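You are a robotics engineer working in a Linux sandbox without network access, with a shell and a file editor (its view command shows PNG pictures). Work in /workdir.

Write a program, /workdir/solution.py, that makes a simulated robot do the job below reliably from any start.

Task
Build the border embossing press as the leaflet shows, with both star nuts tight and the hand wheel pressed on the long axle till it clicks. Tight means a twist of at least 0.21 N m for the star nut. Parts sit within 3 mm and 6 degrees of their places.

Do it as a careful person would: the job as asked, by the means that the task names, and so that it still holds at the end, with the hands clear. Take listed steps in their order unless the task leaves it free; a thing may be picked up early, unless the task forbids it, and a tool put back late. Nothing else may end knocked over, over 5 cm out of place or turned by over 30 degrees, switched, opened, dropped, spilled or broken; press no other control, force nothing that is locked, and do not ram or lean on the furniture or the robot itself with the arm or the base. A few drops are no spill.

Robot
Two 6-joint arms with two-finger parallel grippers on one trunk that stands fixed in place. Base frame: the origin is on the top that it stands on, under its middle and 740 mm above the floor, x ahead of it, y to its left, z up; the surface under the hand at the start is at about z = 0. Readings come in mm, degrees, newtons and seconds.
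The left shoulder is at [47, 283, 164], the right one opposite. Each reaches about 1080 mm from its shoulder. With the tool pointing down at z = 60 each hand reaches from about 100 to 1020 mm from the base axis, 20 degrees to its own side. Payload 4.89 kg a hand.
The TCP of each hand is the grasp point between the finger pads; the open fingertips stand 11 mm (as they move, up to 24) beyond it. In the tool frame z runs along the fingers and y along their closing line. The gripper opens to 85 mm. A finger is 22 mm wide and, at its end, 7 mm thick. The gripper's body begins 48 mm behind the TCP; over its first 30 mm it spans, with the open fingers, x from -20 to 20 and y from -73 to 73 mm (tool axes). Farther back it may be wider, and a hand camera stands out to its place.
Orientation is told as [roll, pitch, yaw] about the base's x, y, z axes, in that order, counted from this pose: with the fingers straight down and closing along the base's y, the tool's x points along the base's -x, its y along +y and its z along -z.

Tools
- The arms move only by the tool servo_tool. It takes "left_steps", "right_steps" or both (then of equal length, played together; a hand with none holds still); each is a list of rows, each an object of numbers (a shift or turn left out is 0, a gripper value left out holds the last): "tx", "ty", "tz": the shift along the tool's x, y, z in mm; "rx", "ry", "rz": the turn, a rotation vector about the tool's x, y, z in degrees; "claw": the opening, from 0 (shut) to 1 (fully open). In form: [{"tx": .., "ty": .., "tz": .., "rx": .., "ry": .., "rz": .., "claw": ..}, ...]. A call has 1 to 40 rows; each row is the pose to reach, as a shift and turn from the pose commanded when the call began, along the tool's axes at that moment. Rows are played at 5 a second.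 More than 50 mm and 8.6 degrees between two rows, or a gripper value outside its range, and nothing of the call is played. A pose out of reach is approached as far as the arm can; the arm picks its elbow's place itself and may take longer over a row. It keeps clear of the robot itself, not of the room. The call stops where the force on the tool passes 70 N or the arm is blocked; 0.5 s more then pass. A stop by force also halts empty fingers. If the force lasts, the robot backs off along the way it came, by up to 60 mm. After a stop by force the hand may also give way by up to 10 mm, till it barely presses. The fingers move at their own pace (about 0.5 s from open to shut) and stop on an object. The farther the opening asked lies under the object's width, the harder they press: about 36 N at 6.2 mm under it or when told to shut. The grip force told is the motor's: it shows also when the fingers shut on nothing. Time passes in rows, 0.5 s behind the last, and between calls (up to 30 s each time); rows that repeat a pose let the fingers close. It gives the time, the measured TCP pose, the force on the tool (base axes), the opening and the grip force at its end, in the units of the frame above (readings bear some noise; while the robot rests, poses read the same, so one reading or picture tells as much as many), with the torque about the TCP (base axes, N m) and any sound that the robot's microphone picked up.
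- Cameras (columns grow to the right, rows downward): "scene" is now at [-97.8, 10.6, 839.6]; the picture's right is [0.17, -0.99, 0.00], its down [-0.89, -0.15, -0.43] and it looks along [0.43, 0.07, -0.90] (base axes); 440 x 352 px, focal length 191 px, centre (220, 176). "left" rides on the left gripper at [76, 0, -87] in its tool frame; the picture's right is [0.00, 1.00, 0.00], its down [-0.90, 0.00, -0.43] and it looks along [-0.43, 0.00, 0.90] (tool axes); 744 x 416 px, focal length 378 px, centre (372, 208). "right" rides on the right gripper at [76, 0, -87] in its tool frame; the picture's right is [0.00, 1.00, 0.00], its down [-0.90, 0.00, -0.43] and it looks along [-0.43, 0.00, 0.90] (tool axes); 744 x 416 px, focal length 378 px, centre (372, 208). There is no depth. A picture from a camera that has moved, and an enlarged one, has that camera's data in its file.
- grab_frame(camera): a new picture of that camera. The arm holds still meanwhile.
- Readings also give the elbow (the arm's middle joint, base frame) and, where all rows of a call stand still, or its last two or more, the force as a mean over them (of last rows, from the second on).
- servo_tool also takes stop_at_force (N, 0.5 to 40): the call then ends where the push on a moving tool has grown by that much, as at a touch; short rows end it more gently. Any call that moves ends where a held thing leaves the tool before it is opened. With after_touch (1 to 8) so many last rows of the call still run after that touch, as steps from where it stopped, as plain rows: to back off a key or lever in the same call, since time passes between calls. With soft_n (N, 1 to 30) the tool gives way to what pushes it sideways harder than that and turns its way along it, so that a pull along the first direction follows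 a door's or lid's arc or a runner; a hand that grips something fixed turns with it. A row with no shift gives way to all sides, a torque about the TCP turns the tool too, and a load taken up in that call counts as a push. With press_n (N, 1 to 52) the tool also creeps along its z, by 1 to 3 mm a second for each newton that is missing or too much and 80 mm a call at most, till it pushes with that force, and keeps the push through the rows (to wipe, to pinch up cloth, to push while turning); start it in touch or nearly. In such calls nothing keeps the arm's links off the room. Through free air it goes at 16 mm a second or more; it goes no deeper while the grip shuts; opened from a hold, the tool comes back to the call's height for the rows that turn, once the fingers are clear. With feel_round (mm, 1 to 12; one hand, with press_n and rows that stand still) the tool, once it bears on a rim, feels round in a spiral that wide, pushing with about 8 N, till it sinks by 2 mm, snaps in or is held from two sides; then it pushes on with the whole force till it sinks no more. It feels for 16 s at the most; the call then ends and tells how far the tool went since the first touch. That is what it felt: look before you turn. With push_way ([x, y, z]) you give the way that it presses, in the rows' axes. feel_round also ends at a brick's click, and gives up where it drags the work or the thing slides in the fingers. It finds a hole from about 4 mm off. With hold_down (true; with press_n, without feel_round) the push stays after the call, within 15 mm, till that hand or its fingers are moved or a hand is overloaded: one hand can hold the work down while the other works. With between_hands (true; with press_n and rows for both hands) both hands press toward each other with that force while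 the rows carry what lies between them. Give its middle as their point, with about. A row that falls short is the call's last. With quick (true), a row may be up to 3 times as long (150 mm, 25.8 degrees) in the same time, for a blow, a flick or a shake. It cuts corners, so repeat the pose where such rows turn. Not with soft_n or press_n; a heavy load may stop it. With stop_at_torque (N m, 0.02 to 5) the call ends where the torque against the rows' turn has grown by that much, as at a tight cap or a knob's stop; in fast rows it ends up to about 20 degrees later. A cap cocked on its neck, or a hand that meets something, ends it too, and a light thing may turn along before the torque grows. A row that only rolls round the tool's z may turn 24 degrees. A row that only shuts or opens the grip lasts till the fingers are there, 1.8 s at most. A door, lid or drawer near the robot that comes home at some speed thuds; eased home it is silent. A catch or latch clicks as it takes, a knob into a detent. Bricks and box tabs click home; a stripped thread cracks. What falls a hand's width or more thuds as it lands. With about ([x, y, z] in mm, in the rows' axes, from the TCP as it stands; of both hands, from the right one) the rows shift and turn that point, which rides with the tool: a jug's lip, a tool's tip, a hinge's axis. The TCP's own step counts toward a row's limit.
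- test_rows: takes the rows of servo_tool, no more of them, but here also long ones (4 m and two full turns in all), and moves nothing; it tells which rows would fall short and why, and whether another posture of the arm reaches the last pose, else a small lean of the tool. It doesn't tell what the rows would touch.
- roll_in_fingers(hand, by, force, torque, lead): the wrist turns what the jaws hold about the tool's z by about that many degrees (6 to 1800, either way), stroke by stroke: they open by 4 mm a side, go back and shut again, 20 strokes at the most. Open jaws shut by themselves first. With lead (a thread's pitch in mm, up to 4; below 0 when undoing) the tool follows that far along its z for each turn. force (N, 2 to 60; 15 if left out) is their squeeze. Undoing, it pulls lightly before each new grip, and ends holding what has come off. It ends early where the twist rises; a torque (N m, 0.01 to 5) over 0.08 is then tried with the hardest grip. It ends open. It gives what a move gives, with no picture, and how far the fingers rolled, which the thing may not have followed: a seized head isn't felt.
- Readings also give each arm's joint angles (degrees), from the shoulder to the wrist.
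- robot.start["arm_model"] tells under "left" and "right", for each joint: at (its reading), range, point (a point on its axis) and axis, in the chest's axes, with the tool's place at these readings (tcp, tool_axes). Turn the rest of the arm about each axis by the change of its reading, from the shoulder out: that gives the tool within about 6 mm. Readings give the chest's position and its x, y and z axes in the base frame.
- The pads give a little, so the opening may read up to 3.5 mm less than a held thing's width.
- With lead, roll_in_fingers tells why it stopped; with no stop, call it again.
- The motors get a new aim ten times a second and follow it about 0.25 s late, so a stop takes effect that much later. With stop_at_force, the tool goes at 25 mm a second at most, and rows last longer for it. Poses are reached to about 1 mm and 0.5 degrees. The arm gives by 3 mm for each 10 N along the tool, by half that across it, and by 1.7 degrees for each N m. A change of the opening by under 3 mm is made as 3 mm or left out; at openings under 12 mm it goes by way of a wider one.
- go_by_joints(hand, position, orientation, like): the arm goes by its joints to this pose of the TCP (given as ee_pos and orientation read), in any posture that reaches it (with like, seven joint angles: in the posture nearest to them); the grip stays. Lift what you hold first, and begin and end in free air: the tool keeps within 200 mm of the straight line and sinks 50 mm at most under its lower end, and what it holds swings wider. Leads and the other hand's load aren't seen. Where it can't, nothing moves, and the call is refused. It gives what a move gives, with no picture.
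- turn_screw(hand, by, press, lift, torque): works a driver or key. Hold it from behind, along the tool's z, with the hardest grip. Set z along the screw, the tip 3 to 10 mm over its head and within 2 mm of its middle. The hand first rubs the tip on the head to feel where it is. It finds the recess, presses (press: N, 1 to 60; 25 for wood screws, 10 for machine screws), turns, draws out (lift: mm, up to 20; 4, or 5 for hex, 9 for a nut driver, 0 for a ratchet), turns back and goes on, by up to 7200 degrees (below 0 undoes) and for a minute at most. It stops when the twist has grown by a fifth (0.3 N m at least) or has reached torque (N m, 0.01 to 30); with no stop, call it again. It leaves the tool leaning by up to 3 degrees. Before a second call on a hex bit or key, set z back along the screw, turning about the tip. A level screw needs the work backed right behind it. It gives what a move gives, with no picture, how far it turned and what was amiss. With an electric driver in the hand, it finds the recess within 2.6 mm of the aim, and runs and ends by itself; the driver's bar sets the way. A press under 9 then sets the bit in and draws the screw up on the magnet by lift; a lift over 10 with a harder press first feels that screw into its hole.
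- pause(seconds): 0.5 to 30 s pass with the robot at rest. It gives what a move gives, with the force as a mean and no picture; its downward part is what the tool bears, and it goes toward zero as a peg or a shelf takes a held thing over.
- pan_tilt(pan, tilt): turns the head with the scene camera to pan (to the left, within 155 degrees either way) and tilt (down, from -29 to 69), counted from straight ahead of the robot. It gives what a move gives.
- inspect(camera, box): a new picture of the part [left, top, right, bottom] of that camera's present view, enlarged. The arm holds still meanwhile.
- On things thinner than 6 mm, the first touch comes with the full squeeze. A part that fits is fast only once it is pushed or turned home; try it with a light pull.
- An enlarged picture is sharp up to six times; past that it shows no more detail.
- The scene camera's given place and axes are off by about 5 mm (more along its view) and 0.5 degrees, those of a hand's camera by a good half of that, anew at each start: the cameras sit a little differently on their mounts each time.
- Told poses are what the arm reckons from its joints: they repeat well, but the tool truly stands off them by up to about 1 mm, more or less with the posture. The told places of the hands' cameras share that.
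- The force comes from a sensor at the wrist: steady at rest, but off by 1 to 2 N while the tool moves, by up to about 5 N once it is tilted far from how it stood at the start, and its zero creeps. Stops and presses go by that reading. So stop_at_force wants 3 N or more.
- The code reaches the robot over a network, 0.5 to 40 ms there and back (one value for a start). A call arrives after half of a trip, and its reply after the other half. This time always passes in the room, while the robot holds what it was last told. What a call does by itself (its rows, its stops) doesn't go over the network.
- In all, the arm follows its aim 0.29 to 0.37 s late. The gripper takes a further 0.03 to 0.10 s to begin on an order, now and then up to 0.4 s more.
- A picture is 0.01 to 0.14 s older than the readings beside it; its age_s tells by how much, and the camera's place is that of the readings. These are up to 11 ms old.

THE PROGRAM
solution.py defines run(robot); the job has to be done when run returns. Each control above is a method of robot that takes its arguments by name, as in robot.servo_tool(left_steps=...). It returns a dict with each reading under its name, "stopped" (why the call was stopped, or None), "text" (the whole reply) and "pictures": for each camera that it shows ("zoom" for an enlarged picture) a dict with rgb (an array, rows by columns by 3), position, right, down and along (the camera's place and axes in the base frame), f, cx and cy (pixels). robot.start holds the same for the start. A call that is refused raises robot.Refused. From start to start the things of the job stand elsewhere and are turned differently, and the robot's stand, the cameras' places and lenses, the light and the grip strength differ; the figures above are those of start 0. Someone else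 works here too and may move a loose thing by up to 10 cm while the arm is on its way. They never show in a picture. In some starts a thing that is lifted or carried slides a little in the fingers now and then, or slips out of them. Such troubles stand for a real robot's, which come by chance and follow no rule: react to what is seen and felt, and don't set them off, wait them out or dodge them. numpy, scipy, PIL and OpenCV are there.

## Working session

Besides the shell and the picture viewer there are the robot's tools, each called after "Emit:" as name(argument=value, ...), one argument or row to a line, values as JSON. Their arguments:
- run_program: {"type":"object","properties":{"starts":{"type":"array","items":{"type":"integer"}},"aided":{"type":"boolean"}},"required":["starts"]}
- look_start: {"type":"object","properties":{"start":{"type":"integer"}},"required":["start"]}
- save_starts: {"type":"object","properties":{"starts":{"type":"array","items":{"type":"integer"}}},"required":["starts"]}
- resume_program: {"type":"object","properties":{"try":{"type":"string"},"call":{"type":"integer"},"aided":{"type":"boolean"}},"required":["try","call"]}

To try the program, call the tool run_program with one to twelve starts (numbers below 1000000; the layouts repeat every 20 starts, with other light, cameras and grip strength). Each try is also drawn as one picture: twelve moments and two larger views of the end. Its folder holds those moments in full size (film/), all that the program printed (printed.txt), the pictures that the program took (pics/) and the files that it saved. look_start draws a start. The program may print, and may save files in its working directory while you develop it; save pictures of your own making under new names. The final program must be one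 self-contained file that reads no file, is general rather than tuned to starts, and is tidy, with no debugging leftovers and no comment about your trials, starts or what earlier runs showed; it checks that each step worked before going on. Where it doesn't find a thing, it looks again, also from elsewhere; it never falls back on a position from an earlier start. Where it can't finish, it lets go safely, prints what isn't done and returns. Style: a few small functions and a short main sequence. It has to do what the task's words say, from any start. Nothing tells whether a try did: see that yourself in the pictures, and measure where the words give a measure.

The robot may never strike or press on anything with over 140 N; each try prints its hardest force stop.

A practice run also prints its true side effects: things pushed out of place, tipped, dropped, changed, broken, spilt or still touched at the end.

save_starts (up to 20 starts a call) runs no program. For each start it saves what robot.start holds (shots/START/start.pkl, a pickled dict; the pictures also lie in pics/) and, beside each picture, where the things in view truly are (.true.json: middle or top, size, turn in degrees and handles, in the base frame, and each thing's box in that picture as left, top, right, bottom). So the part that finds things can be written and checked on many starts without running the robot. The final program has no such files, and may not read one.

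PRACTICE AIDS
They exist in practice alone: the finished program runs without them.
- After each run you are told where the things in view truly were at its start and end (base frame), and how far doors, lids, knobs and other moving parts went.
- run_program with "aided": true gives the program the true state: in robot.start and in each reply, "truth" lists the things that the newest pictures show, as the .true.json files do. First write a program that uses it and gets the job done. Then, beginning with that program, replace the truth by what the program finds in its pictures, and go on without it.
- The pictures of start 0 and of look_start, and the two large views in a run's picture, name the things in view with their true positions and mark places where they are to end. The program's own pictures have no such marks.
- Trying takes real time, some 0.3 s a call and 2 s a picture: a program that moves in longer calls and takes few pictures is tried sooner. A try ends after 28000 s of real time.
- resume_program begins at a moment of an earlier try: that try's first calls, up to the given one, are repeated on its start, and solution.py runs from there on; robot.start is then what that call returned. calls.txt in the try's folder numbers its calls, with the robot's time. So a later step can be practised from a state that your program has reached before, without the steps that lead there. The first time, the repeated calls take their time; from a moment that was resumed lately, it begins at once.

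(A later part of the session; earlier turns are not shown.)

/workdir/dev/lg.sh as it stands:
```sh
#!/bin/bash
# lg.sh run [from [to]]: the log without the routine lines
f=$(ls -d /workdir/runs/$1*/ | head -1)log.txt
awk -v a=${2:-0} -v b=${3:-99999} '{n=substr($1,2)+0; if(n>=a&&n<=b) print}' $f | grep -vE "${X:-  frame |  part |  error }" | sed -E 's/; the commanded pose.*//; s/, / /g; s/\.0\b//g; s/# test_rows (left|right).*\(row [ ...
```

Emit:
run_program(
  starts=[20,24,39,41,43,46,48,52],
)

```text
start 20: the program ran to its end; ended at 983 s after 710 calls; force stops 0; side effects: none; picture: runs/029_start20/film.png
truly, at the start (base frame, mm): white block middle [269.0, -58.0, 24.0], turned -64.0 degrees; white block middle [283.0, -160.0, 24.0], turned 161.0 degrees; black block middle [223.0, 291.0, 22.0], turned 176.0 degrees; black block middle [200.0, -195.0, 22.0], turned 129.0 degrees; rubber roller middle [440.0, 256.0, 24.0], turned 180.0 degrees; pattern roller middle [370.0, 265.0, 24.0], turned -180.0 degrees; top plate middle [440.0, -175.0, 21.0], turned -90.0 degrees; feed tray middle [330.0, -286.0, 34.0], turned 6.0 degrees; feed tray middle [300.0, 384.0, 34.0], turned -19.0 degrees; hand wheel middle [251.0, -294.0, 32.0], turned -141.0 degrees; star nut middle [469.0, -44.0, 17.0], turned -40.0 degrees; press leaflet middle [624.0, 102.0, 133.0], turned -91.0 degrees; teal ribbon reel middle [670.0, -450.0, 10.0], turned 90.0 degrees; press frame middle [355.0, 50.0, 70.0], turned -90.0 degrees; gold ribbon reel middle [646.0, -554.0, 30.0], turned 90.0 degrees; blue project board middle [335.0, 50.0, 9.0], turned -90.0 degrees
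truly, at the end (base frame, mm): brass block middle [355.0, -3.0, 47.0], turned 90.0 degrees; white block middle [356.0, 103.0, 70.0], turned -91.0 degrees; white block middle [355.0, -2.0, 70.0], turned 90.0 degrees; black block middle [223.0, 291.0, 22.0], turned 176.0 degrees; black block middle [200.0, -195.0, 22.0], turned 129.0 degrees; rubber roller middle [355.0, 41.0, 55.0], turned 0.0 degrees; pattern roller middle [355.0, 49.0, 87.0], turned -166.0 degrees; top plate middle [440.0, -175.0, 21.0], turned -90.0 degrees; feed tray middle [330.0, -286.0, 34.0], turned 6.0 degrees; feed tray middle [300.0, 384.0, 34.0], turned -19.0 degrees; hand wheel middle [251.0, -294.0, 32.0], turned -144.0 degrees; star nut middle [469.0, -44.0, 17.0], turned -40.0 degrees; star nut middle [416.0, -289.0, 17.0], turned 39.0 degrees; napkin middle [381.0, 611.0, 27.0], its own corners [[279.0, 717.0, 45.0], [317.0, 580.0, 0.0], [472.0, 515.0, 8.0], [531.0, 596.0, 15.0]], 23% lying open; gold ribbon reel middle [646.0, -554.0, 30.0], turned 90.0 degrees; pink ribbon reel middle [650.0, -550.0, 10.0], turned 90.0 degrees
Hitch: the white block has slipped out of the fingers.
Hitch: the pattern roller has slipped out of the fingers.
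Hitch: no pattern roller is to be seen.
Hitch: no pattern roller is to be seen.
Hitch: no pattern roller is to be seen.
Hitch: no pattern roller is to be seen.
Hitch: no pattern roller is to be seen.
Hitch: no pattern roller is to be seen.
Not done: pattern roller, black block, black block, feed tray, feed tray, top plate, star nut, star nut, hand wheel

start 24: the program ran to its end; ended at 947 s after 551 calls; force stops 0; side effects: none; picture: runs/029_start24/film.png
truly, at the start (base frame, mm): white block middle [279.0, -117.0, 24.0], turned 101.0 degrees; white block middle [281.0, -190.0, 24.0], turned -176.0 degrees; black block middle [305.0, -301.0, 22.0], turned 22.0 degrees; rubber roller middle [490.0, 206.0, 24.0], turned 180.0 degrees; pattern roller middle [420.0, 215.0, 24.0], turned -180.0 degrees; top plate middle [490.0, -225.0, 21.0], turned -90.0 degrees; feed tray middle [497.0, -369.0, 34.0], turned 80.0 degrees; feed tray middle [497.0, 333.0, 34.0], turned -115.0 degrees; hand wheel middle [301.0, -344.0, 32.0], turned -141.0 degrees; press leaflet middle [677.0, -38.0, 133.0], turned -90.0 degrees; press frame middle [405.0, 0.0, 70.0], turned -90.0 degrees; blue project board middle [385.0, 0.0, 9.0], turned -90.0 degrees; teal ribbon reel middle [720.0, -500.0, 10.0], turned 90.0 degrees
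truly, at the end (base frame, mm): brass block middle [405.0, 53.0, 47.0], turned 89.0 degrees; brass block middle [405.0, -53.0, 47.0], turned 90.0 degrees; white block middle [405.0, -53.0, 70.0], turned 90.0 degrees; white block middle [405.0, 53.0, 70.0], turned 90.0 degrees; black block middle [405.0, 53.0, 98.0], turned 90.0 degrees; black block middle [406.0, -53.0, 98.0], turned 90.0 degrees; rubber roller middle [405.0, -9.0, 55.0], turned -180.0 degrees; pattern roller middle [405.0, 0.0, 85.0], turned 180.0 degrees; top plate middle [543.0, 9.0, 13.0], turned -78.0 degrees; feed tray middle [355.0, 0.0, 52.0], turned 90.0 degrees; feed tray middle [461.0, 0.0, 55.0], turned -90.0 degrees; hand wheel middle [301.0, -344.0, 32.0], turned -145.0 degrees; star nut middle [381.0, -139.0, 17.0], turned 109.0 degrees; star nut middle [388.0, -261.0, 17.0], turned -132.0 degrees; napkin middle [430.0, 561.0, 27.0], its own corners [[329.0, 667.0, 45.0], [367.0, 530.0, 0.0], [522.0, 466.0, 8.0], [581.0, 547.0, 15.0]], 23% lying open; gold ribbon reel middle [696.0, -604.0, 30.0], turned 90.0 degrees
Hitch: the rubber roller has slipped out of the fingers.
Hitch: the fingers missed the white block.
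Hitch: the white block was not where it had been.
Hitch: the top plate has slipped out of the fingers.
Hitch: the top plate can't be taken as it lies.
Hitch: the top plate can't be taken as it lies.
Hitch: the top plate can't be taken as it lies.
Hitch: the top plate can't be taken as it lies.
Hitch: the top plate can't be taken as it lies.
Hitch: the top plate can't be taken as it lies.
Not done: top plate, star nut, star nut, hand wheel

start 39: the program ran to its end; ended at 2918 s after 1558 calls; force stops 0; side effects: none; picture: runs/029_start39/film.png
truly, at the start (base frame, mm): brass block middle [348.0, 298.0, 17.0], turned -13.0 degrees; brass block middle [352.0, -50.0, 17.0], turned 91.0 degrees; white block middle [256.0, 258.0, 24.0], turned -12.0 degrees; white block middle [280.0, -11.0, 24.0], turned 119.0 degrees; black block middle [305.0, 329.0, 22.0], turned 26.0 degrees; black block middle [283.0, -354.0, 13.0], turned -121.0 degrees; rubber roller middle [490.0, 306.0, 24.0], turned 180.0 degrees; pattern roller middle [420.0, 315.0, 24.0], turned -180.0 degrees; top plate middle [490.0, -125.0, 21.0], turned -90.0 degrees; feed tray middle [501.0, -268.0, 34.0], turned -3.0 degrees; hand wheel middle [301.0, -244.0, 32.0], turned -141.0 degrees; star nut middle [434.0, -12.0, 17.0], turned 18.0 degrees; star nut middle [373.0, -176.0, 17.0], turned -47.0 degrees; press leaflet middle [673.0, 126.0, 133.0], turned -87.0 degrees; press frame middle [405.0, 100.0, 70.0], turned -90.0 degrees
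truly, at the end (base frame, mm): black block middle [405.0, 154.0, 98.0], turned 90.0 degrees; rubber roller middle [405.0, 91.0, 55.0], turned 0.0 degrees; pattern roller middle [405.0, 100.0, 85.0], turned 0.0 degrees; top plate middle [490.0, -125.0, 21.0], turned -90.0 degrees; feed tray middle [469.0, -32.0, 38.0], turned -46.0 degrees; feed tray middle [455.0, 100.0, 52.0], turned 90.0 degrees; hand wheel middle [301.0, -244.0, 32.0], turned -144.0 degrees; star nut middle [434.0, -12.0, 17.0], turned 18.0 degrees; star nut middle [373.0, -176.0, 17.0], turned -47.0 degrees; napkin middle [431.0, 661.0, 27.0], its own corners [[329.0, 767.0, 45.0], [367.0, 630.0, 0.0], [522.0, 565.0, 8.0], [581.0, 646.0, 15.0]], 23% lying open; gold ribbon reel middle [696.0, -504.0, 30.0], turned 90.0 degrees; pink ribbon reel middle [700.0, -500.0, 10.0], turned 90.0 degrees
Hitch: the black block has slipped out of the fingers.
Hitch: the feed tray has slipped out of the fingers.
Hitch: no feed tray is to be seen.
Hitch: no feed tray is to be seen.
Hitch: no feed tray is to be seen.
Hitch: no feed tray is to be seen.
Hitch: no feed tray is to be seen.
Hitch: the feed tray has moved.
Hitch: the feed tray has moved.
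Not done: feed tray, top plate, star nut, star nut, hand wheel

start 41: the program ran to its end; ended at 1324 s after 909 calls; force stops 0; side effects: none; picture: runs/029_start41/film.png
truly, at the start (base frame, mm): brass block middle [290.0, 135.0, 17.0], turned -93.0 degrees; brass block middle [290.0, -135.0, 17.0], turned -87.0 degrees; white block middle [206.0, 149.0, 24.0], turned -37.0 degrees; white block middle [238.0, -125.0, 24.0], turned -40.0 degrees; black block middle [161.0, 231.0, 19.0], turned -84.0 degrees; rubber roller middle [440.0, 206.0, 24.0], turned 180.0 degrees; pattern roller middle [370.0, 215.0, 24.0], turned -180.0 degrees; top plate middle [440.0, -225.0, 21.0], turned -90.0 degrees; feed tray middle [360.0, -371.0, 34.0], turned 143.0 degrees; feed tray middle [436.0, 380.0, 34.0], turned 146.0 degrees; hand wheel middle [251.0, -344.0, 32.0], turned -141.0 degrees; star nut middle [370.0, -152.0, 17.0], turned -14.0 degrees; star nut middle [365.0, -268.0, 17.0], turned -95.0 degrees; press leaflet middle [633.0, -16.0, 133.0], turned -90.0 degrees; teal ribbon reel middle [670.0, -500.0, 10.0], turned 90.0 degrees; gold ribbon reel middle [646.0, -604.0, 30.0], turned 90.0 degrees
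truly, at the end (base frame, mm): white block middle [206.0, 149.0, 24.0], turned -37.0 degrees; white block middle [238.0, -125.0, 24.0], turned -40.0 degrees; black block middle [161.0, 231.0, 19.0], turned -83.0 degrees; rubber roller middle [355.0, -9.0, 55.0], turned 0.0 degrees; pattern roller middle [370.0, 215.0, 24.0], turned -180.0 degrees; top plate middle [440.0, -225.0, 21.0], turned -90.0 degrees; feed tray middle [360.0, -371.0, 34.0], turned 143.0 degrees; feed tray middle [436.0, 380.0, 34.0], turned 146.0 degrees; star nut middle [370.0, -152.0, 17.0], turned -14.0 degrees; star nut middle [365.0, -268.0, 17.0], turned -95.0 degrees; napkin middle [381.0, 561.0, 27.0], its own corners [[279.0, 667.0, 45.0], [317.0, 530.0, 0.0], [472.0, 465.0, 8.0], [531.0, 546.0, 15.0]], 23% lying open; gold ribbon reel middle [646.0, -604.0, 30.0], turned 90.0 degrees; patterned paper pad middle [615.0, 640.0, 5.0], turned -83.0 degrees; pink ribbon reel middle [650.0, -600.0, 10.0], turned 90.0 degrees; teal ribbon reel middle [670.0, -500.0, 10.0], turned 90.0 degrees
Hitch: the rubber roller has slipped out of the fingers.
Hitch: no rubber roller is to be seen.
Hitch: no rubber roller is to be seen.
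Hitch: no rubber roller is to be seen.
Hitch: no rubber roller is to be seen.
Hitch: no rubber roller is to be seen.
Hitch: no rubber roller is to be seen.
Not done: rubber roller, white block, white block, pattern roller, black block, black block, feed tray, feed tray, top plate, star nut, star nut, hand wheel

start 43: the program ran to its end; ended at 1634 s after 788 calls; force stops 0; side effects: none; picture: runs/029_start43/film.png
truly, at the start (base frame, mm): brass block middle [371.0, 363.0, 17.0], turned 33.0 degrees; brass block middle [394.0, -184.0, 17.0], turned 138.0 degrees; white block middle [302.0, 269.0, 24.0], turned -18.0 degrees; white block middle [237.0, -21.0, 24.0], turned 99.0 degrees; black block middle [237.0, 312.0, 22.0], turned -97.0 degrees; black block middle [282.0, -300.0, 19.0], turned -34.0 degrees; rubber roller middle [490.0, 306.0, 24.0], turned 180.0 degrees; pattern roller middle [420.0, 315.0, 24.0], turned -180.0 degrees; top plate middle [490.0, -125.0, 21.0], turned -90.0 degrees; feed tray middle [445.0, -245.0, 34.0], turned -90.0 degrees; feed tray middle [477.0, 444.0, 34.0], turned -132.0 degrees; hand wheel middle [301.0, -244.0, 32.0], turned -141.0 degrees; star nut middle [377.0, -53.0, 17.0], turned 37.0 degrees; star nut middle [379.0, -249.0, 17.0], turned 50.0 degrees; press leaflet middle [674.0, 98.0, 133.0], turned -88.0 degrees; press frame middle [405.0, 100.0, 70.0], turned -90.0 degrees
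truly, at the end (base frame, mm): brass block middle [404.0, 48.0, 47.0], turned 90.0 degrees; white block middle [404.0, 48.0, 70.0], turned 90.0 degrees; black block middle [405.0, 47.0, 98.0], turned -90.0 degrees; rubber roller middle [404.0, 93.0, 55.0], turned 180.0 degrees; pattern roller middle [404.0, 101.0, 85.0], turned -180.0 degrees; top plate middle [404.0, 101.0, 116.0], turned -90.0 degrees; feed tray middle [354.0, 101.0, 52.0], turned -90.0 degrees; feed tray middle [454.0, 101.0, 52.0], turned -90.0 degrees; hand wheel middle [404.0, 24.0, 55.0], turned 180.0 degrees; star nut middle [424.0, 154.0, 128.0], turned 21.0 degrees; star nut middle [384.0, 48.0, 128.0], turned 53.0 degrees; napkin middle [431.0, 661.0, 27.0], its own corners [[329.0, 767.0, 45.0], [367.0, 630.0, 0.0], [522.0, 565.0, 8.0], [581.0, 646.0, 15.0]], 23% lying open; gold ribbon reel middle [696.0, -504.0, 30.0], turned 90.0 degrees; pink ribbon reel middle [700.0, -500.0, 10.0], turned 90.0 degrees
Hitch: the white block has slipped out of the fingers.
Hitch: the pattern roller has slipped out of the fingers.
Hitch: the star nut has slipped out of the fingers.
Hitch: the hand wheel has slipped out of the fingers.
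Hitch: the fingers missed the hand wheel.
The press is built.

start 46: the program ran to its end; ended at 1284 s after 903 calls; force stops 0; side effects: none; picture: runs/029_start46/film.png
truly, at the start (base frame, mm): brass block middle [345.0, 247.0, 17.0], turned 101.0 degrees; brass block middle [389.0, -198.0, 17.0], turned -20.0 degrees; white block middle [248.0, 215.0, 24.0], turned -106.0 degrees; white block middle [259.0, -62.0, 24.0], turned 76.0 degrees; black block middle [287.0, 339.0, 22.0], turned -126.0 degrees; black block middle [237.0, -399.0, 13.0], turned -140.0 degrees; rubber roller middle [490.0, 256.0, 24.0], turned 180.0 degrees; pattern roller middle [420.0, 265.0, 24.0], turned -180.0 degrees; top plate middle [490.0, -175.0, 21.0], turned -90.0 degrees; feed tray middle [399.0, -307.0, 34.0], turned -170.0 degrees; feed tray middle [495.0, 414.0, 34.0], turned 176.0 degrees; hand wheel middle [301.0, -294.0, 32.0], turned -141.0 degrees; star nut middle [528.0, -76.0, 17.0], turned 168.0 degrees; star nut middle [565.0, -217.0, 13.0], turned -108.0 degrees; press leaflet middle [672.0, 62.0, 133.0], turned -90.0 degrees; press frame middle [405.0, 50.0, 70.0], turned -90.0 degrees
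truly, at the end (base frame, mm): white block middle [248.0, 215.0, 24.0], turned -106.0 degrees; white block middle [259.0, -62.0, 24.0], turned 76.0 degrees; black block middle [287.0, 339.0, 22.0], turned -126.0 degrees; black block middle [237.0, -399.0, 13.0], turned -140.0 degrees; rubber roller middle [404.0, 42.0, 55.0], turned 0.0 degrees; pattern roller middle [420.0, 265.0, 24.0], turned -180.0 degrees; top plate middle [490.0, -175.0, 21.0], turned -90.0 degrees; feed tray middle [399.0, -307.0, 34.0], turned -170.0 degrees; feed tray middle [495.0, 414.0, 34.0], turned 176.0 degrees; hand wheel middle [301.0, -294.0, 32.0], turned -141.0 degrees; star nut middle [528.0, -76.0, 17.0], turned 168.0 degrees; star nut middle [565.0, -217.0, 13.0], turned -108.0 degrees; napkin middle [431.0, 611.0, 27.0], its own corners [[329.0, 717.0, 45.0], [367.0, 580.0, 0.0], [522.0, 515.0, 8.0], [581.0, 596.0, 15.0]], 23% lying open; gold ribbon reel middle [696.0, -554.0, 30.0], turned 90.0 degrees; pink ribbon reel middle [700.0, -550.0, 10.0], turned 90.0 degrees
Hitch: the rubber roller has slipped out of the fingers.
Hitch: no rubber roller is to be seen.
Hitch: no rubber roller is to be seen.
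Hitch: no rubber roller is to be seen.
Hitch: no rubber roller is to be seen.
Hitch: no rubber roller is to be seen.
Hitch: no rubber roller is to be seen.
Not done: rubber roller, white block, white block, pattern roller, black block, black block, feed tray, feed tray, top plate, star nut, star nut, hand wheel

start 48: the program ran to its end; ended at 1182 s after 828 calls; force stops 0; side effects: none; picture: runs/029_start48/film.png
truly, at the start (base frame, mm): brass block middle [350.0, 268.0, 17.0], turned 79.0 degrees; brass block middle [541.0, -207.0, 17.0], turned -51.0 degrees; black block middle [316.0, 452.0, 22.0], turned 29.0 degrees; black block middle [233.0, -94.0, 22.0], turned 23.0 degrees; rubber roller middle [490.0, 356.0, 24.0], turned 180.0 degrees; pattern roller middle [420.0, 365.0, 24.0], turned -180.0 degrees; top plate middle [490.0, -75.0, 21.0], turned -90.0 degrees; feed tray middle [427.0, -237.0, 34.0], turned -54.0 degrees; feed tray middle [379.0, 479.0, 34.0], turned -1.0 degrees; hand wheel middle [301.0, -194.0, 32.0], turned -141.0 degrees; star nut middle [527.0, 120.0, 17.0], turned -60.0 degrees; star nut middle [368.0, -161.0, 17.0], turned 43.0 degrees; press frame middle [405.0, 150.0, 70.0], turned -90.0 degrees; press leaflet middle [671.0, 159.0, 133.0], turned -89.0 degrees; blue project board middle [385.0, 150.0, 9.0], turned -90.0 degrees; napkin middle [431.0, 711.0, 27.0], its own corners [[329.0, 817.0, 45.0], [367.0, 680.0, 0.0], [522.0, 615.0, 8.0], [581.0, 696.0, 15.0]], 23% lying open
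truly, at the end (base frame, mm): white block middle [257.0, 346.0, 24.0], turned -118.0 degrees; white block middle [177.0, 274.0, 15.0], turned -6.0 degrees; black block middle [316.0, 452.0, 22.0], turned 29.0 degrees; black block middle [233.0, -94.0, 22.0], turned 23.0 degrees; rubber roller middle [405.0, 141.0, 55.0], turned -180.0 degrees; pattern roller middle [420.0, 365.0, 24.0], turned -180.0 degrees; top plate middle [490.0, -75.0, 21.0], turned -90.0 degrees; feed tray middle [427.0, -237.0, 34.0], turned -54.0 degrees; feed tray middle [379.0, 479.0, 34.0], turned -1.0 degrees; hand wheel middle [301.0, -194.0, 32.0], turned -141.0 degrees; star nut middle [527.0, 120.0, 17.0], turned -60.0 degrees; star nut middle [368.0, -161.0, 17.0], turned 43.0 degrees; napkin middle [431.0, 711.0, 27.0], its own corners [[329.0, 817.0, 45.0], [367.0, 680.0, 0.0], [522.0, 615.0, 8.0], [581.0, 696.0, 15.0]], 23% lying open; gold ribbon reel middle [696.0, -454.0, 30.0], turned 90.0 degrees; pink ribbon reel middle [700.0, -450.0, 10.0], turned 90.0 degrees
Hitch: the rubber roller has slipped out of the fingers.
Hitch: the rubber roller was not where it had been.
Hitch: the rubber roller was not where it had been.
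Hitch: the rubber roller was not where it had been.
Hitch: the rubber roller was not where it had been.
Hitch: the rubber roller was not where it had been.
Hitch: the rubber roller was not where it had been.
Not done: rubber roller, white block, white block, pattern roller, black block, black block, feed tray, feed tray, top plate, star nut, star nut, hand wheel

start 52: the program ran to its end; ended at 1221 s after 892 calls; force stops 0; side effects: none; picture: runs/029_start52/film.png
truly, at the start (base frame, mm): brass block middle [554.0, -285.0, 16.0], turned 136.0 degrees; white block middle [332.0, 393.0, 24.0], turned 117.0 degrees; white block middle [248.0, -122.0, 24.0], turned -67.0 degrees; black block middle [263.0, 280.0, 22.0], turned 39.0 degrees; black block middle [285.0, -204.0, 22.0], turned 151.0 degrees; rubber roller middle [490.0, 256.0, 24.0], turned 180.0 degrees; pattern roller middle [420.0, 265.0, 24.0], turned -180.0 degrees; top plate middle [490.0, -175.0, 21.0], turned -90.0 degrees; feed tray middle [460.0, -338.0, 34.0], turned -74.0 degrees; feed tray middle [412.0, 429.0, 34.0], turned -90.0 degrees; hand wheel middle [301.0, -294.0, 32.0], turned -141.0 degrees; press leaflet middle [678.0, 13.0, 133.0], turned -90.0 degrees; press frame middle [405.0, 50.0, 70.0], turned -90.0 degrees; blue project board middle [385.0, 50.0, 9.0], turned -90.0 degrees
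truly, at the end (base frame, mm): white block middle [332.0, 393.0, 24.0], turned 117.0 degrees; white block middle [248.0, -122.0, 24.0], turned -67.0 degrees; black block middle [263.0, 280.0, 22.0], turned 39.0 degrees; black block middle [285.0, -204.0, 22.0], turned 151.0 degrees; rubber roller middle [405.0, 40.0, 55.0], turned 0.0 degrees; pattern roller middle [420.0, 265.0, 24.0], turned -180.0 degrees; top plate middle [490.0, -175.0, 21.0], turned -90.0 degrees; feed tray middle [460.0, -338.0, 34.0], turned -74.0 degrees; feed tray middle [412.0, 429.0, 34.0], turned -90.0 degrees; hand wheel middle [301.0, -294.0, 32.0], turned -141.0 degrees; star nut middle [373.0, -153.0, 17.0], turned -135.0 degrees; star nut middle [363.0, -327.0, 17.0], turned -105.0 degrees; napkin middle [430.0, 611.0, 27.0], its own corners [[329.0, 717.0, 45.0], [367.0, 580.0, 0.0], [522.0, 516.0, 8.0], [581.0, 597.0, 15.0]], 23% lying open; gold ribbon reel middle [696.0, -554.0, 30.0], turned 90.0 degrees; pink ribbon reel middle [700.0, -550.0, 10.0], turned 90.0 degrees
Hitch: the rubber roller has slipped out of the fingers.
Hitch: no rubber roller is to be seen.
Hitch: no rubber roller is to be seen.
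Hitch: no rubber roller is to be seen.
Hitch: no rubber roller is to be seen.
Hitch: no rubber roller is to be seen.
Hitch: no rubber roller is to be seen.
Not done: rubber roller, white block, white block, pattern roller, black block, black block, feed tray, feed tray, top plate, star nut, star nut, hand wheel
```

```bash
cd /workdir; grep -h DROP runs/029*/log.txt | sed -E 's/, / /g' | tr '\n' ';'; echo; grep -h -B0 "held thing left" runs/024*/log.txt runs/025*/log.txt | cut -c1-70; ls runs/029_start41/views* runs/029_start20/views* | head -30 | tr '\n' ' '; dev/lg.sh 029_start41 165 260 | head -20
```

```text
[232] DROP white block [-66.0 -196.2 191.3];[308] DROP pattern roller [-1.1 0.1 116.4];[155] DROP rubber roller [87.1 214.4 58.0];[495] DROP top plate [0.7 0.4 147.2];[314] DROP black block [-20.9 87.7 125.1];[412] DROP feed tray [65.2 -113.2 132.0];[175] DROP rubber roller [0.7 0.0 85.7];[235] DROP white block [-100.3 -93.1 191.0];[304] DROP pattern roller [14.7 198.5 193.6];[604] DROP star nut [-19.9 -52.7 135.8];[705] DROP hand wheel [-104.7 -344.5 72.9];[179] DROP rubber roller [0.8 0.1 139.9];[162] DROP rubber roller [-0.1 0.0 103.0];[165] DROP rubber roller [0.9 0.4 113.4];
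[327]   # servo_tool heard: thud / stopped in row 7 (right hand): the 
--
[350]   # servo_tool stopped in row 7 (right hand): the held thing lef
--
[138]   # servo_tool stopped in row 6 (right hand): the held thing lef
--
[517]   # servo_tool stopped in row 5 (right hand): the held thing lef
--
[509]   # servo_tool stopped in row 8 (right hand): the held thing lef
--
[96]   # servo_tool heard: thud / stopped in row 11 (left hand): the h
--
[443]   # servo_tool heard: thud / stopped in row 17 (left hand): the 
--
[114]   # servo_tool heard: thud / stopped in row 5 (left hand): the h
--
[502]   # servo_tool stopped in row 11 (right hand): the held thing le
runs/029_start20/views_243.pkl runs/029_start20/views_323.pkl runs/029_start20/views_336.pkl runs/029_start20/views_356.pkl runs/029_start20/views_378.pkl runs/029_start20/views_400.pkl runs/029_start20/views_413.pkl runs/029_start20/views_433.pkl runs/029_start20/views_455.pkl runs/029_start20/views_468.pkl runs/029_start20/views_488.pkl runs/029_start20/views_510.pkl runs/029_start20/views_523.pkl runs/029_start20/views_543.pkl runs/029_start20/views_565.pkl runs/029_start20/views_578.pkl runs/029_start20/views_598.pkl runs/029_start20/views_620.pkl runs/029_start20/views_633.pkl runs/029_start20/views_653.pkl runs/029_start20/views_66.pkl runs/029_start20/views_675.pkl runs/029_start20/views_688.pkl runs/029_start20/views_708.pkl runs/029_start41/views_190.pkl runs/029_start41/views_203.pkl runs/029_start41/views_223.pkl runs/029_start41/views_248.pkl runs/029_start41/views_317.pkl runs/029_start41/views_333.pkl [166] shut 28.9 [2.8 0.1 5.6]
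[175] DROP rubber roller [0.7 0 85.7]
[176] PRINT Hitch: the rubber roller has slipped out of the fingers.
3x [177] missing ['rubber roller']
[223] doubt [647.4 -566 20] ['rubber roller'] 0
[228] missing ['rubber roller']
[248] doubt [732.7 367.5 21.4] ['rubber roller'] 0.41
[255] doubt [626.7 567.3 21.7] ['rubber roller'] 0.42
```

```bash
cd /workdir && wc -l src/*.py && cat dev/build.sh && cat dev/x_drop.py && cat dev/dbg.py && cat dev/mock.py
```

```text
   84 src/10_base.py
   87 src/20_solid.py
  103 src/25_parts.py
  135 src/30_fit.py
  131 src/35_search.py
  206 src/40_arm.py
  277 src/50_bench.py
  245 src/60_plan.py
  166 src/70_shop.py
  332 src/80_build.py
 1766 total
#!/bin/bash
# build.sh [state.pkl]: dev build (optionally resuming); build.sh final: strips the dev lines
cd /workdir
if [ "$1" = final ]; then cat src/*.py | grep -vE '^\s*(note|keep|dump)\(|# dev$' | sed 's/builder.bench or attempt/attempt/' > solution.py
else cat src/*.py dev/dbg.py > solution.py; [ -n "$1" ] && echo "RESUME='/workdir/$1'" >> solution.py; fi
python3 -m py_compile solution.py && wc -l solution.py
import random
_rng=random.Random(time.time()); _play=Arm.play; _close=Builder.close_on; _install=Builder.install
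_D=dict(left=None,done=set(),seat=None)
DROP_P={BRASS:.15,WHITE:.15,BLACK:.15,TRAY:.15,RUBBER:.5,PATTERN:.5,PLATE:.5,NUT:.4,WHEEL:.7}
def install(self,seat):
    _D['seat']=seat; _install(self,seat)
def close_on(self,plan,thing,tool):
    _D['left']=None
    if id(_D['seat']) not in _D['done']:
        _D['done'].add(id(_D['seat']))
        if _rng.random()<DROP_P[thing.kind]: _D['left']=_rng.randint(5,34)
    _close(self,plan,thing,tool)
def play(self,poses,gap=None,**o):
    if self.held and _D['left'] is not None and gap is None and 'press_n' not in o:
        if o.get('stop_at_force')==6 or o.get('stop_at_force')==4: _D['left']=None
        elif len(poses)>_D['left']:
            k=_D['left']; _D['left']=None; poses=poses[:k+2]; rows=self.rows(poses)
            for r in rows[self.side+'_steps'][k:]: r['claw']=(self.gap+8)/85
            reply=self.robot.servo_tool(**rows,**o); self.aim=poses[-1]; self.read(reply)
            note('DROP',self.held.kind.name,self.part_pose()[:3,3]-_B[0].bench.frame[:3,3])
            return _play(self,[self.aim],0)
        else: _D['left']-=len(poses)
    return _play(self,poses,gap,**o)
Arm.play=play; Builder.close_on=close_on; Builder.install=install


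import pickle, time, os
_CALLS=[0]; _T0=time.time()
def note(*a):
    def f(x):
        if isinstance(x,np.ndarray): return np.round(x,1).tolist()
        if isinstance(x,(float,np.floating)): return round(float(x),2)
        if isinstance(x,(tuple,list)): return [f(y) for y in x]
        return x
    with open('log.txt','a') as o: print(f'[{_CALLS[0]}]',*[f(x) for x in a],file=o,flush=True)
_print=print
def print(*a,**k):
    if 'file' not in k: note('PRINT',*a)
    _print(*a,**k)
def keep(views,things,others=()):
    ims=[]
    for view in views:
        im=cv2.resize(view.rgb[:,:,::-1].copy(),(744,416)); k=744/view.size[0]
        for s,p in things:
            for u,v in view.project(visible_edges(view,s,p,[o for o in list(others)+things if o[0] is not s])[0]): cv2.circle(im,(int(((u+.5)*k-.5)*16),int(((v+.5)*k-.5)*16)),10,(0,255,0),-1,cv2.LINE_AA,4)
        ims.append(im[::-1,::-1])
    if ims: cv2.imwrite(f'k{_CALLS[0]:03d}.jpg',np.hstack(ims),[1,80])
_B=[None]
def state(w):
    b=w.bench
    return dict(calls=_CALLS[0],arms=[dict(mount=a.mount,blue=a.blue,hold=a.hold,foot=a.foot,held=a.held and b.things.index(a.held)) for a in w.arms],
        board=b.board,bare=np.packbits(b.bare),frame=b.frame,leaflet=b.fixed[-1][1],borders=[p for _,p in b.borders],clutter=[(s.corners,p) for s,p in b.clutter],things=[(t.kind.name,t.pose,t.built_in) for t in b.things])
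def dump(views):
    pickle.dump(dict(state=state(_B[0]),views=[dict(told=v.told,mount=v.mount,focal=v.focal,centre=v.centre,png=cv2.imencode('.png',v.rgb)[1],blue=v.blue,tool=v.hand[0][1]) for v in views]),open(f'views_{_CALLS[0]}.pkl','wb'))
class Counted:
    def __init__(s,r): 
        s.r=r; s.start=dict(r.start); s.Refused=r.Refused
        if len(s.start.get('pictures',{}))<3: s.start['pictures']=pickle.load(open('/workdir/shots/0/start.pkl','rb'))['pictures']
    def __getattr__(s,n):
        def call(**k):
            _CALLS[0]+=1; r=getattr(s.r,n)(**k)
            extra=[l for l in r['text'].split('\n') if not l.startswith(('clock','left_','right_','chest','head ','left joints','right joints','hardest press','stops so far')) and 'changed by as much' not in l and 'every row is in' not in l]
            if extra and n not in ('inspect','grab_frame'): note('  #',n,' / '.join(extra)[:130 if n=='test_rows' else 400])
            return r
        return call
def save(w,name):
    pickle.dump(state(w),open(f'state_{name}.pkl','wb')); note('SAVED',name,'real %.0f cpu %.0f'%(time.time()-_T0,time.process_time()))
def bench_of(st):
    b=Bench.__new__(Bench); K={k.name:k for k in NEEDED}
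    b.bare=np.unpackbits(st['bare'])[:GRID[...,0].size].reshape(GRID.shape[:2])>0
    b.board,b.frame=st['board'],st['frame']; b.fixed=[(ARM_FOOT,pose(a['foot'])) for a in st['arms']]+[(LEAFLET,st['leaflet'])]; b.things=[]; b.clutter=[(Solid([c],step=8),p) for c,p in st.get('clutter',[])]; b.borders=[(BORDER,p) for p in st['borders']]
    for n,p,i in st['things']: b.things.append(Thing(K[n],p)); b.things[-1].built_in=i
    return b
def restore(w,path):
    st=pickle.load(open(path,'rb')); _CALLS[0]=st['calls']; b=w.bench=bench_of(st)
    for a,d in zip(w.arms,st['arms']): a.mount,a.blue,a.hold=d['mount'],d['blue'],d['hold']; a.held=None if d['held'] is None else b.things[d['held']]
RESUME=None
def resume(w,to_do):
    _B[0]=w
    if RESUME:
        restore(w,RESUME); del to_do[:sum(t.built_in for t in w.bench.things)]
import sys,glob,pickle,time,os
os.makedirs('/tmp/mock',exist_ok=True); os.chdir('/tmp/mock')
for f in sorted(glob.glob('/workdir/src/*.py'))+['/workdir/dev/dbg.py']: exec(compile(open(f).read(),f,'exec'))
print=_print
def note(*a): _print(*[np.round(x,2).tolist() if isinstance(x,np.ndarray) else round(float(x),2) if isinstance(x,(float,np.floating)) else x for x in a])
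np.set_printoptions(precision=1,suppress=True,linewidth=170)
class Mock:
    class Refused(Exception): pass
    def __init__(s): s.start=pickle.load(open('/workdir/shots/0/start.pkl','rb'))
    def test_rows(s,**k): return {'text':''}
def shop(path):
    w=Builder(Mock()); restore(w,glob.glob('/workdir/runs/'+path)[0]); _B[0]=w
    for a in w.arms: a.pose=a.aim=pose((400,a.sign*500,340),TOOL_DOWN)
    return w
def load_views(path):
    d=pickle.load(open(glob.glob('/workdir/runs/'+path)[0],'rb')); vs=[]
    for v in d['views']:
        t=v['told']; pic=dict(right=t[:3,0],down=t[:3,1],along=t[:3,2],position=t[:3,3],f=v['focal'],cx=v['centre'][0]+.5,cy=v['centre'][1]+.5,rgb=cv2.imdecode(v['png'],1))
        vs.append(View(pic,v['mount'],[(finger_shape(85),v['tool'])],v['blue']))
    return bench_of(d['state']),vs
def draw(view,things,others=(),col=(0,255,0),im=None):
    if im is None: im=view.rgb[:,:,::-1].copy()
    for s,p in things:
        for u,v in view.project(visible_edges(view,s,p,others)[0]): cv2.circle(im,(int(u*16),int(v*16)),10,col,-1,cv2.LINE_AA,4)
    return im
def grid(ims,cols,out='/workdir/view/a.png',scale=1):
    ims=list(ims)+[ims[0]*0]*(-len(ims)%cols); M=np.vstack([np.hstack(ims[i:i+cols]) for i in range(0,len(ims),cols)])
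    cv2.imwrite(out,cv2.resize(M,None,fx=scale,fy=scale,interpolation=cv2.INTER_AREA))
def desc(t): return f'{t[:3,3].round()} point {t[:3,2].round(2).tolist()} y {t[:3,1].round(2).tolist()}'
import json
def pic_views(run,calls,st):
    """views of the pictures taken at these call numbers"""
    d=glob.glob('/workdir/runs/'+run)[0]; fs=sorted(glob.glob(d+'/pics/*.json'),key=lambda f:int(os.path.basename(f).split('_')[0]))
    fs=[f for f in fs if not os.path.basename(f).startswith('000') and 'true' not in f]
    cs=[int(l.split()[0]) for l in open(d+'/calls.txt') if l.split()[-1] in('inspect','grab_frame')]
    out=[]
    for c,f in zip(cs[-len(fs):],fs):
        if c in calls:
            p=json.load(open(f)); p['rgb']=cv2.imread(f[:-4]+'png')[:,:,::-1].copy(); out.append(p)
    return out
def as_view(p,arm,gap=85):
    v=View(p,arm.mount,[],arm.blue); v.hand=[(finger_shape(gap),v.told@inv(CAMERA))]; return v
```

```bash
cd /workdir && cat src/10_base.py src/20_solid.py src/25_parts.py
```

```text
"""Builds the border embossing press with two arms and their hand cameras.

Lengths are in mm, angles in degrees, and a pose is a 4 x 4 matrix in the base frame.
"""
import collections
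import functools
import heapq
import itertools
from typing import NamedTuple

import cv2
import numpy as np
from scipy.optimize import least_squares
from scipy.spatial import ConvexHull
from scipy.spatial.transform import Rotation

X, Y, Z = np.eye(3)


class Trouble(Exception):
    """A step did not go as planned."""


# ---------------------------------------------------------------- poses

def unit(v):
    v = np.asarray(v, float)
    return v / (np.linalg.norm(v, axis=-1, keepdims=True) + 1e-12)


def turn(vector):
    """The rotation matrix of a rotation vector."""
    return cv2.Rodrigues(np.radians(np.asarray(vector, float)))[0]


def turn_vector(rotation):
    return Rotation.from_matrix(rotation).as_rotvec(degrees=True)


def angle(a, b):
    return np.degrees(np.arccos(np.clip(unit(a) @ unit(b), -1, 1)))


def swing(a, b):
    """The least rotation that takes direction a to direction b."""
    axis = np.cross(unit(a), unit(b))
    if np.linalg.norm(axis) < 1e-6:
        axis = np.cross(a, X if abs(unit(a)[0]) < 0.9 else Y)
    return turn(unit(axis) * angle(a, b))


def from_line(points, a, b):
    """The least distance of the points from the stretch between a and b."""
    along = np.clip((points - a) @ (b - a) / ((b - a) @ (b - a)), 0, 1)
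    return np.linalg.norm(points - a - along[:, None] * (b - a), axis=1).min()


def pose(position=(0, 0, 0), rotation=np.eye(3)):
    result = np.eye(4)
    result[:3, :3], result[:3, 3] = rotation, position
    return result


def inv(p):
    return pose(-p[:3, :3].T @ p[:3, 3], p[:3, :3].T)


def apply(p, points):
    return np.asarray(points, float) @ p[:3, :3].T + p[:3, 3]


def shifted(p, by):
    return pose(p[:3, 3] + by, p[:3, :3])


def difference(a, b):
    """The shift and the turn (base axes) that lead from pose a to pose b."""
    return np.r_[b[:3, 3] - a[:3, 3], turn_vector(b[:3, :3] @ a[:3, :3].T)]


def nudged(p, by):
    return pose(p[:3, 3] + by[:3], turn(by[3:]) @ p[:3, :3])


# ---------------------------------------------------------------- shapes

class Solid:
    """A shape made of convex pieces, with sample points along its edges and printed or drilled marks."""

    def __init__(self, pieces, marks=(), step=1.5):
        self.pieces = [np.asarray(piece, float) for piece in pieces]
        hulls = [ConvexHull(piece) for piece in self.pieces]
        self.planes = [np.unique(hull.equations.round(5), axis=0) for hull in hulls]
        self.corners = np.vstack(self.pieces)
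        self.radius = np.linalg.norm(self.corners, axis=1).max()
        self.bounds = self.corners.min(axis=0), self.corners.max(axis=0)
        self.step = step
        self.lines = [line for hull in hulls for line in self.hull_edges(hull)]
        self.lines += [(a, b, n, n) for ring, n in marks for a, b in zip(ring, np.roll(ring, 1, 0))]
        self.samples = None

    @staticmethod
    def hull_edges(hull):
        for i, neighbours in enumerate(hull.neighbors):
            for k, j in enumerate(neighbours):
                n1, n2 = hull.equations[i, :3], hull.equations[j, :3]
                if j > i and n1 @ n2 < 0.9999:
                    a, b = hull.points[np.delete(hull.simplices[i], k)]
                    yield a, b, n1, n2

    def edges(self):
        """Points on the outer edges: place, direction, both face normals, length, and whether sharp."""
        if self.samples is None:
            rows = []
            for a, b, n1, n2 in self.lines:
                length = np.linalg.norm(b - a)
                count = max(1, round(length / self.step))
                rows += [np.r_[a + (b - a) * (i + 0.5) / count, (b - a) / length, n1, n2, length / count]
                         for i in range(count)]
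            point, along, n1, n2, length = np.split(np.array(rows), [3, 6, 9, 12], axis=1)
            bend = np.sum(n1 * n2, axis=1, keepdims=True)
            beyond = [point + 0.2 * unit(a - b * bend) - 0.02 * b for a, b in ((n1, n2), (n2, n1))]
            keep = (bend[:, 0] > 0.9999) | ((self.clearance(beyond[0]) > 0) & (self.clearance(beyond[1]) > 0))
            sharp = (bend[:, 0] < 0.8) | (bend[:, 0] > 0.9999)
            self.samples = [v[keep] for v in (point, along, n1, n2, length[:, 0], sharp)]
        return self.samples

    def clearance(self, points):
        """A lower bound of each point's distance from the shape; negative inside."""
        return np.min([(points @ e[:, :3].T + e[:, 3]).max(axis=1) for e in self.planes], axis=0)

    def nearest(self, points, enough):
        """The clearance of the nearest of many points, up to enough."""
        points = points[np.all((points > self.bounds[0] - enough) & (points < self.bounds[1] + enough), axis=1)]
        return min(enough, self.clearance(points).min()) if len(points) else enough

    def hides(self, points, eye):
        """Which of the points this shape hides from the eye."""
        hidden = np.zeros(len(points), bool)
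        for e in self.planes:
            near, far = points @ e[:, :3].T + e[:, 3] + 0.02, e[:, :3] @ eye + e[:, 3] + 0.02
            cut = near / (near - far + 1e-12)
            enter = np.where(near > far, cut, 0).max(axis=1).clip(0)
            leave = np.where(near > far, 1, cut).min(axis=1)
            hidden |= enter < leave
        return hidden


def hidden_share(points, eye, things):
    """The share of the points that the things, as (solid, pose), hide from the eye."""
    return np.any([solid.hides(apply(inv(place), points), apply(inv(place), eye)) for solid, place in things], 0).mean()


def box(xs, ys, zs):
    return np.array(list(itertools.product(xs, ys, zs)), float)


def both(value):
    return -value, value


def circle(radius, centre=(0, 0, 0), axis=Z, sides=24):
    a = np.arange(sides) * 2 * np.pi / sides
    return radius * np.c_[np.cos(a), np.sin(a), 0 * a] @ swing(Z, axis).T + centre


def cylinder(radius, start, end, sides=24):
    axis = np.subtract(end, start)
    return np.vstack([circle(radius, centre, axis, sides) for centre in (start, end)])


def star(points, outer, inner, half_heights, axis=Z):
    tips, dips = circle(outer, sides=points), circle(inner, sides=2 * points)[1::2]
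    return [np.array([p + z * Z for p in (0 * Z, dips[k - 1], tips[k], dips[k]) for z in half_heights])
            @ swing(Z, axis).T for k in range(points)]


def block_shape(height, grooved):
    """A bearing block: four flanges, and a half bore in the top (1) or bottom (-1) faces named."""
    def section(x):
        dip = np.sqrt(max(5.4 ** 2 - x ** 2, 0))
        return [(x, y, s * (height / 2 - dip * (s in grooved))) for y in both(10.5) for s in both(1)]

    xs = np.r_[11.55, 5.4 * np.cos(np.linspace(0, np.pi, 6)), -11.55]
    flanges = [box((11.55 * i, 17 * i), (7.5 * j, 10.5 * j), both(height / 2)) for i in both(1) for j in both(1)]
    return Solid([section(a) + section(b) for a, b in zip(xs, xs[1:])] + flanges)


def roller_shape(right_axle):
    return Solid([cylinder(14.5, -28.1 * Y, 28.1 * Y), cylinder(7.9, -42.3 * Y, 42.3 * Y),
                  cylinder(4.7, -right_axle * Y, 64 * Y)], step=3)


def rounded_slab(half_x, half_y, height, radius):
    quarter = circle(1, sides=12)[:4, :2]
    return np.unique(np.vstack([box(both(half_x - radius * (1 - out * x)), both(half_y - radius * (1 - out * y)),
                                    (radius * (1 - up), height - radius * (1 - up)))
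                                for out, up in quarter for x, y in quarter]).round(6), axis=0)


def frame_shape():
    pieces = [rounded_slab(80.6, 75.4, 17.6, 3.7)]
    for j in both(1):
        wall, stud = (46.6 * j, 59.9 * j), j * STUD
        pieces += [box((12.2 * i, 28 * i), wall, (17, 101.8)) for i in both(1)]
        pieces += [box(both(12.2), wall, (17, 30)), cylinder(4, stud + 101 * Z, stud + 121.3 * Z, 16)]
        pieces += [box((a * j, (a + 4) * j), both(22.5), (17, 26.9)) for a in (33.8, 62.7)]
        pieces += [box((33.8 * j, 66.7 * j), (18.5 * i, 22.5 * i), (17, 26.9)) for i in both(1)]
    return Solid(pieces, [(TRIANGLE, Z)], step=3)


def tray_shape():
    lips = [box(both(30), (26.35 * j, 29 * j), (17, 25.15)) for j in both(1)]
    return Solid([box(both(30), both(29), (13.45, 17)), box(both(12), both(17.85), (-25.15, 13.45))] + lips, step=2)


def plate_shape():
    holes = [(circle(4.7, j * STUD + 4 * k * Z), k * Z) for j in both(1) for k in both(1)]
    return Solid([box(both(29), both(66.1), both(4))], holes, step=2.5)


def nut_shape():
    return Solid(star(7, 15, 12.9, (-2.5, 8)) + [cylinder(8.5, -8 * Z, -2.5 * Z)],
                 [(circle(4.3, 8 * k * Z), k * Z) for k in both(1)])


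def wheel_shape():
    return Solid([piece @ turn(15 * Y) for piece in star(12, 24.15, 22.6, both(10.7), Y)],
                 [(circle(5.15, 10.7 * Y, Y), Y)], step=2)


def turns(axis, count):
    return [turn(axis * 360 * k / count) for k in range(count)]


class Kind:
    """A sort of part, described in the way round that it sits in the press."""

    def __init__(self, name, colour, solid, alike, grips, spin=None):
        self.name, self.colour, self.solid = name, colour, solid
        self.alike = [pose(rotation=r) for r in alike]  # the turns that leave it looking the same
        self.grips = grips                              # (closing line, middle, width)
        self.spin = spin                                # the axis about which its turn in the press is free

    def spun_like(self, place, like):
        """The pose, with its free turn taken from another one."""
        if self.spin is None:
            return place
        return pose(place[:3, 3], swing(like[:3, :3] @ self.spin, place[:3, :3] @ self.spin) @ like[:3, :3])


STUD = np.array([20.05, 53.15, 0])
TRIANGLE = np.array([(-43.8, -50.3, 17.6), (-69.4, -63.9, 17.6), (-69.4, -36.8, 17.6)])  # marks the wheel's side
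BLOCK_GRIPS = [(Y, 0 * Z, 21), (X, 0 * Z, 34)]
HALF_TURN, EITHER_WAY_UP = turns(Z, 2), [a @ b for a in turns(Z, 2) for b in turns(X, 2)]
BRASS = Kind("brass block", "yellow", block_shape(16, [1]), HALF_TURN, BLOCK_GRIPS + [(Z, 0 * Z, 16)])
WHITE = Kind("white block", "pale", block_shape(30, [1, -1]), EITHER_WAY_UP, BLOCK_GRIPS + [(Z, 0 * Z, 30)])
BLACK = Kind("black block", "dark", block_shape(26, [-1]), HALF_TURN, BLOCK_GRIPS + [(Z, 0 * Z, 26)])
RUBBER = Kind("rubber roller", "dark", roller_shape(82), turns(Y, 24), [(X, 0 * Z, 29)], Y)
PATTERN = Kind("pattern roller", "yellow", roller_shape(64), [a @ b for a in HALF_TURN for b in turns(Y, 24)],
               [(X, 0 * Z, 29)], Y)
TRAY = Kind("feed tray", "pale", tray_shape(), HALF_TURN, [(Y, 19 * Z, 58), (X, 15 * Z, 60), (X, -6 * Z, 24),
                                                           (Y, -6 * Z, 36)])
PLATE = Kind("top plate", "pink", plate_shape(), HALF_TURN, [(X, 0 * Z, 58)])
NUT = Kind("star nut", "dark", nut_shape(), turns(Z, 7), [(X, 0.75 * X + 3 * Z, 28.5), (Y, 3 * Z, 29.2)], Z)
WHEEL = Kind("hand wheel", "pink", wheel_shape(), turns(Y, 12), [(X, 0 * Z, 46.7), (Y, 0 * Z, 21.4)], Y)
ROLLERS = RUBBER, PATTERN
FRAME = frame_shape()
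BOARD_TOP = 9
BOARD = Solid([box(both(165), both(390), (-BOARD_TOP, 0))], step=8)
BORDER = Solid([box(both(900), (0, 200), (0, 900))], step=300)  # of the space that the arms keep to
LEAFLET = Solid([[(x, y, z) for x, z in ((-96.5, 0), (96.5, 0), (0, 265)) for y in both(210)]], step=8)
```

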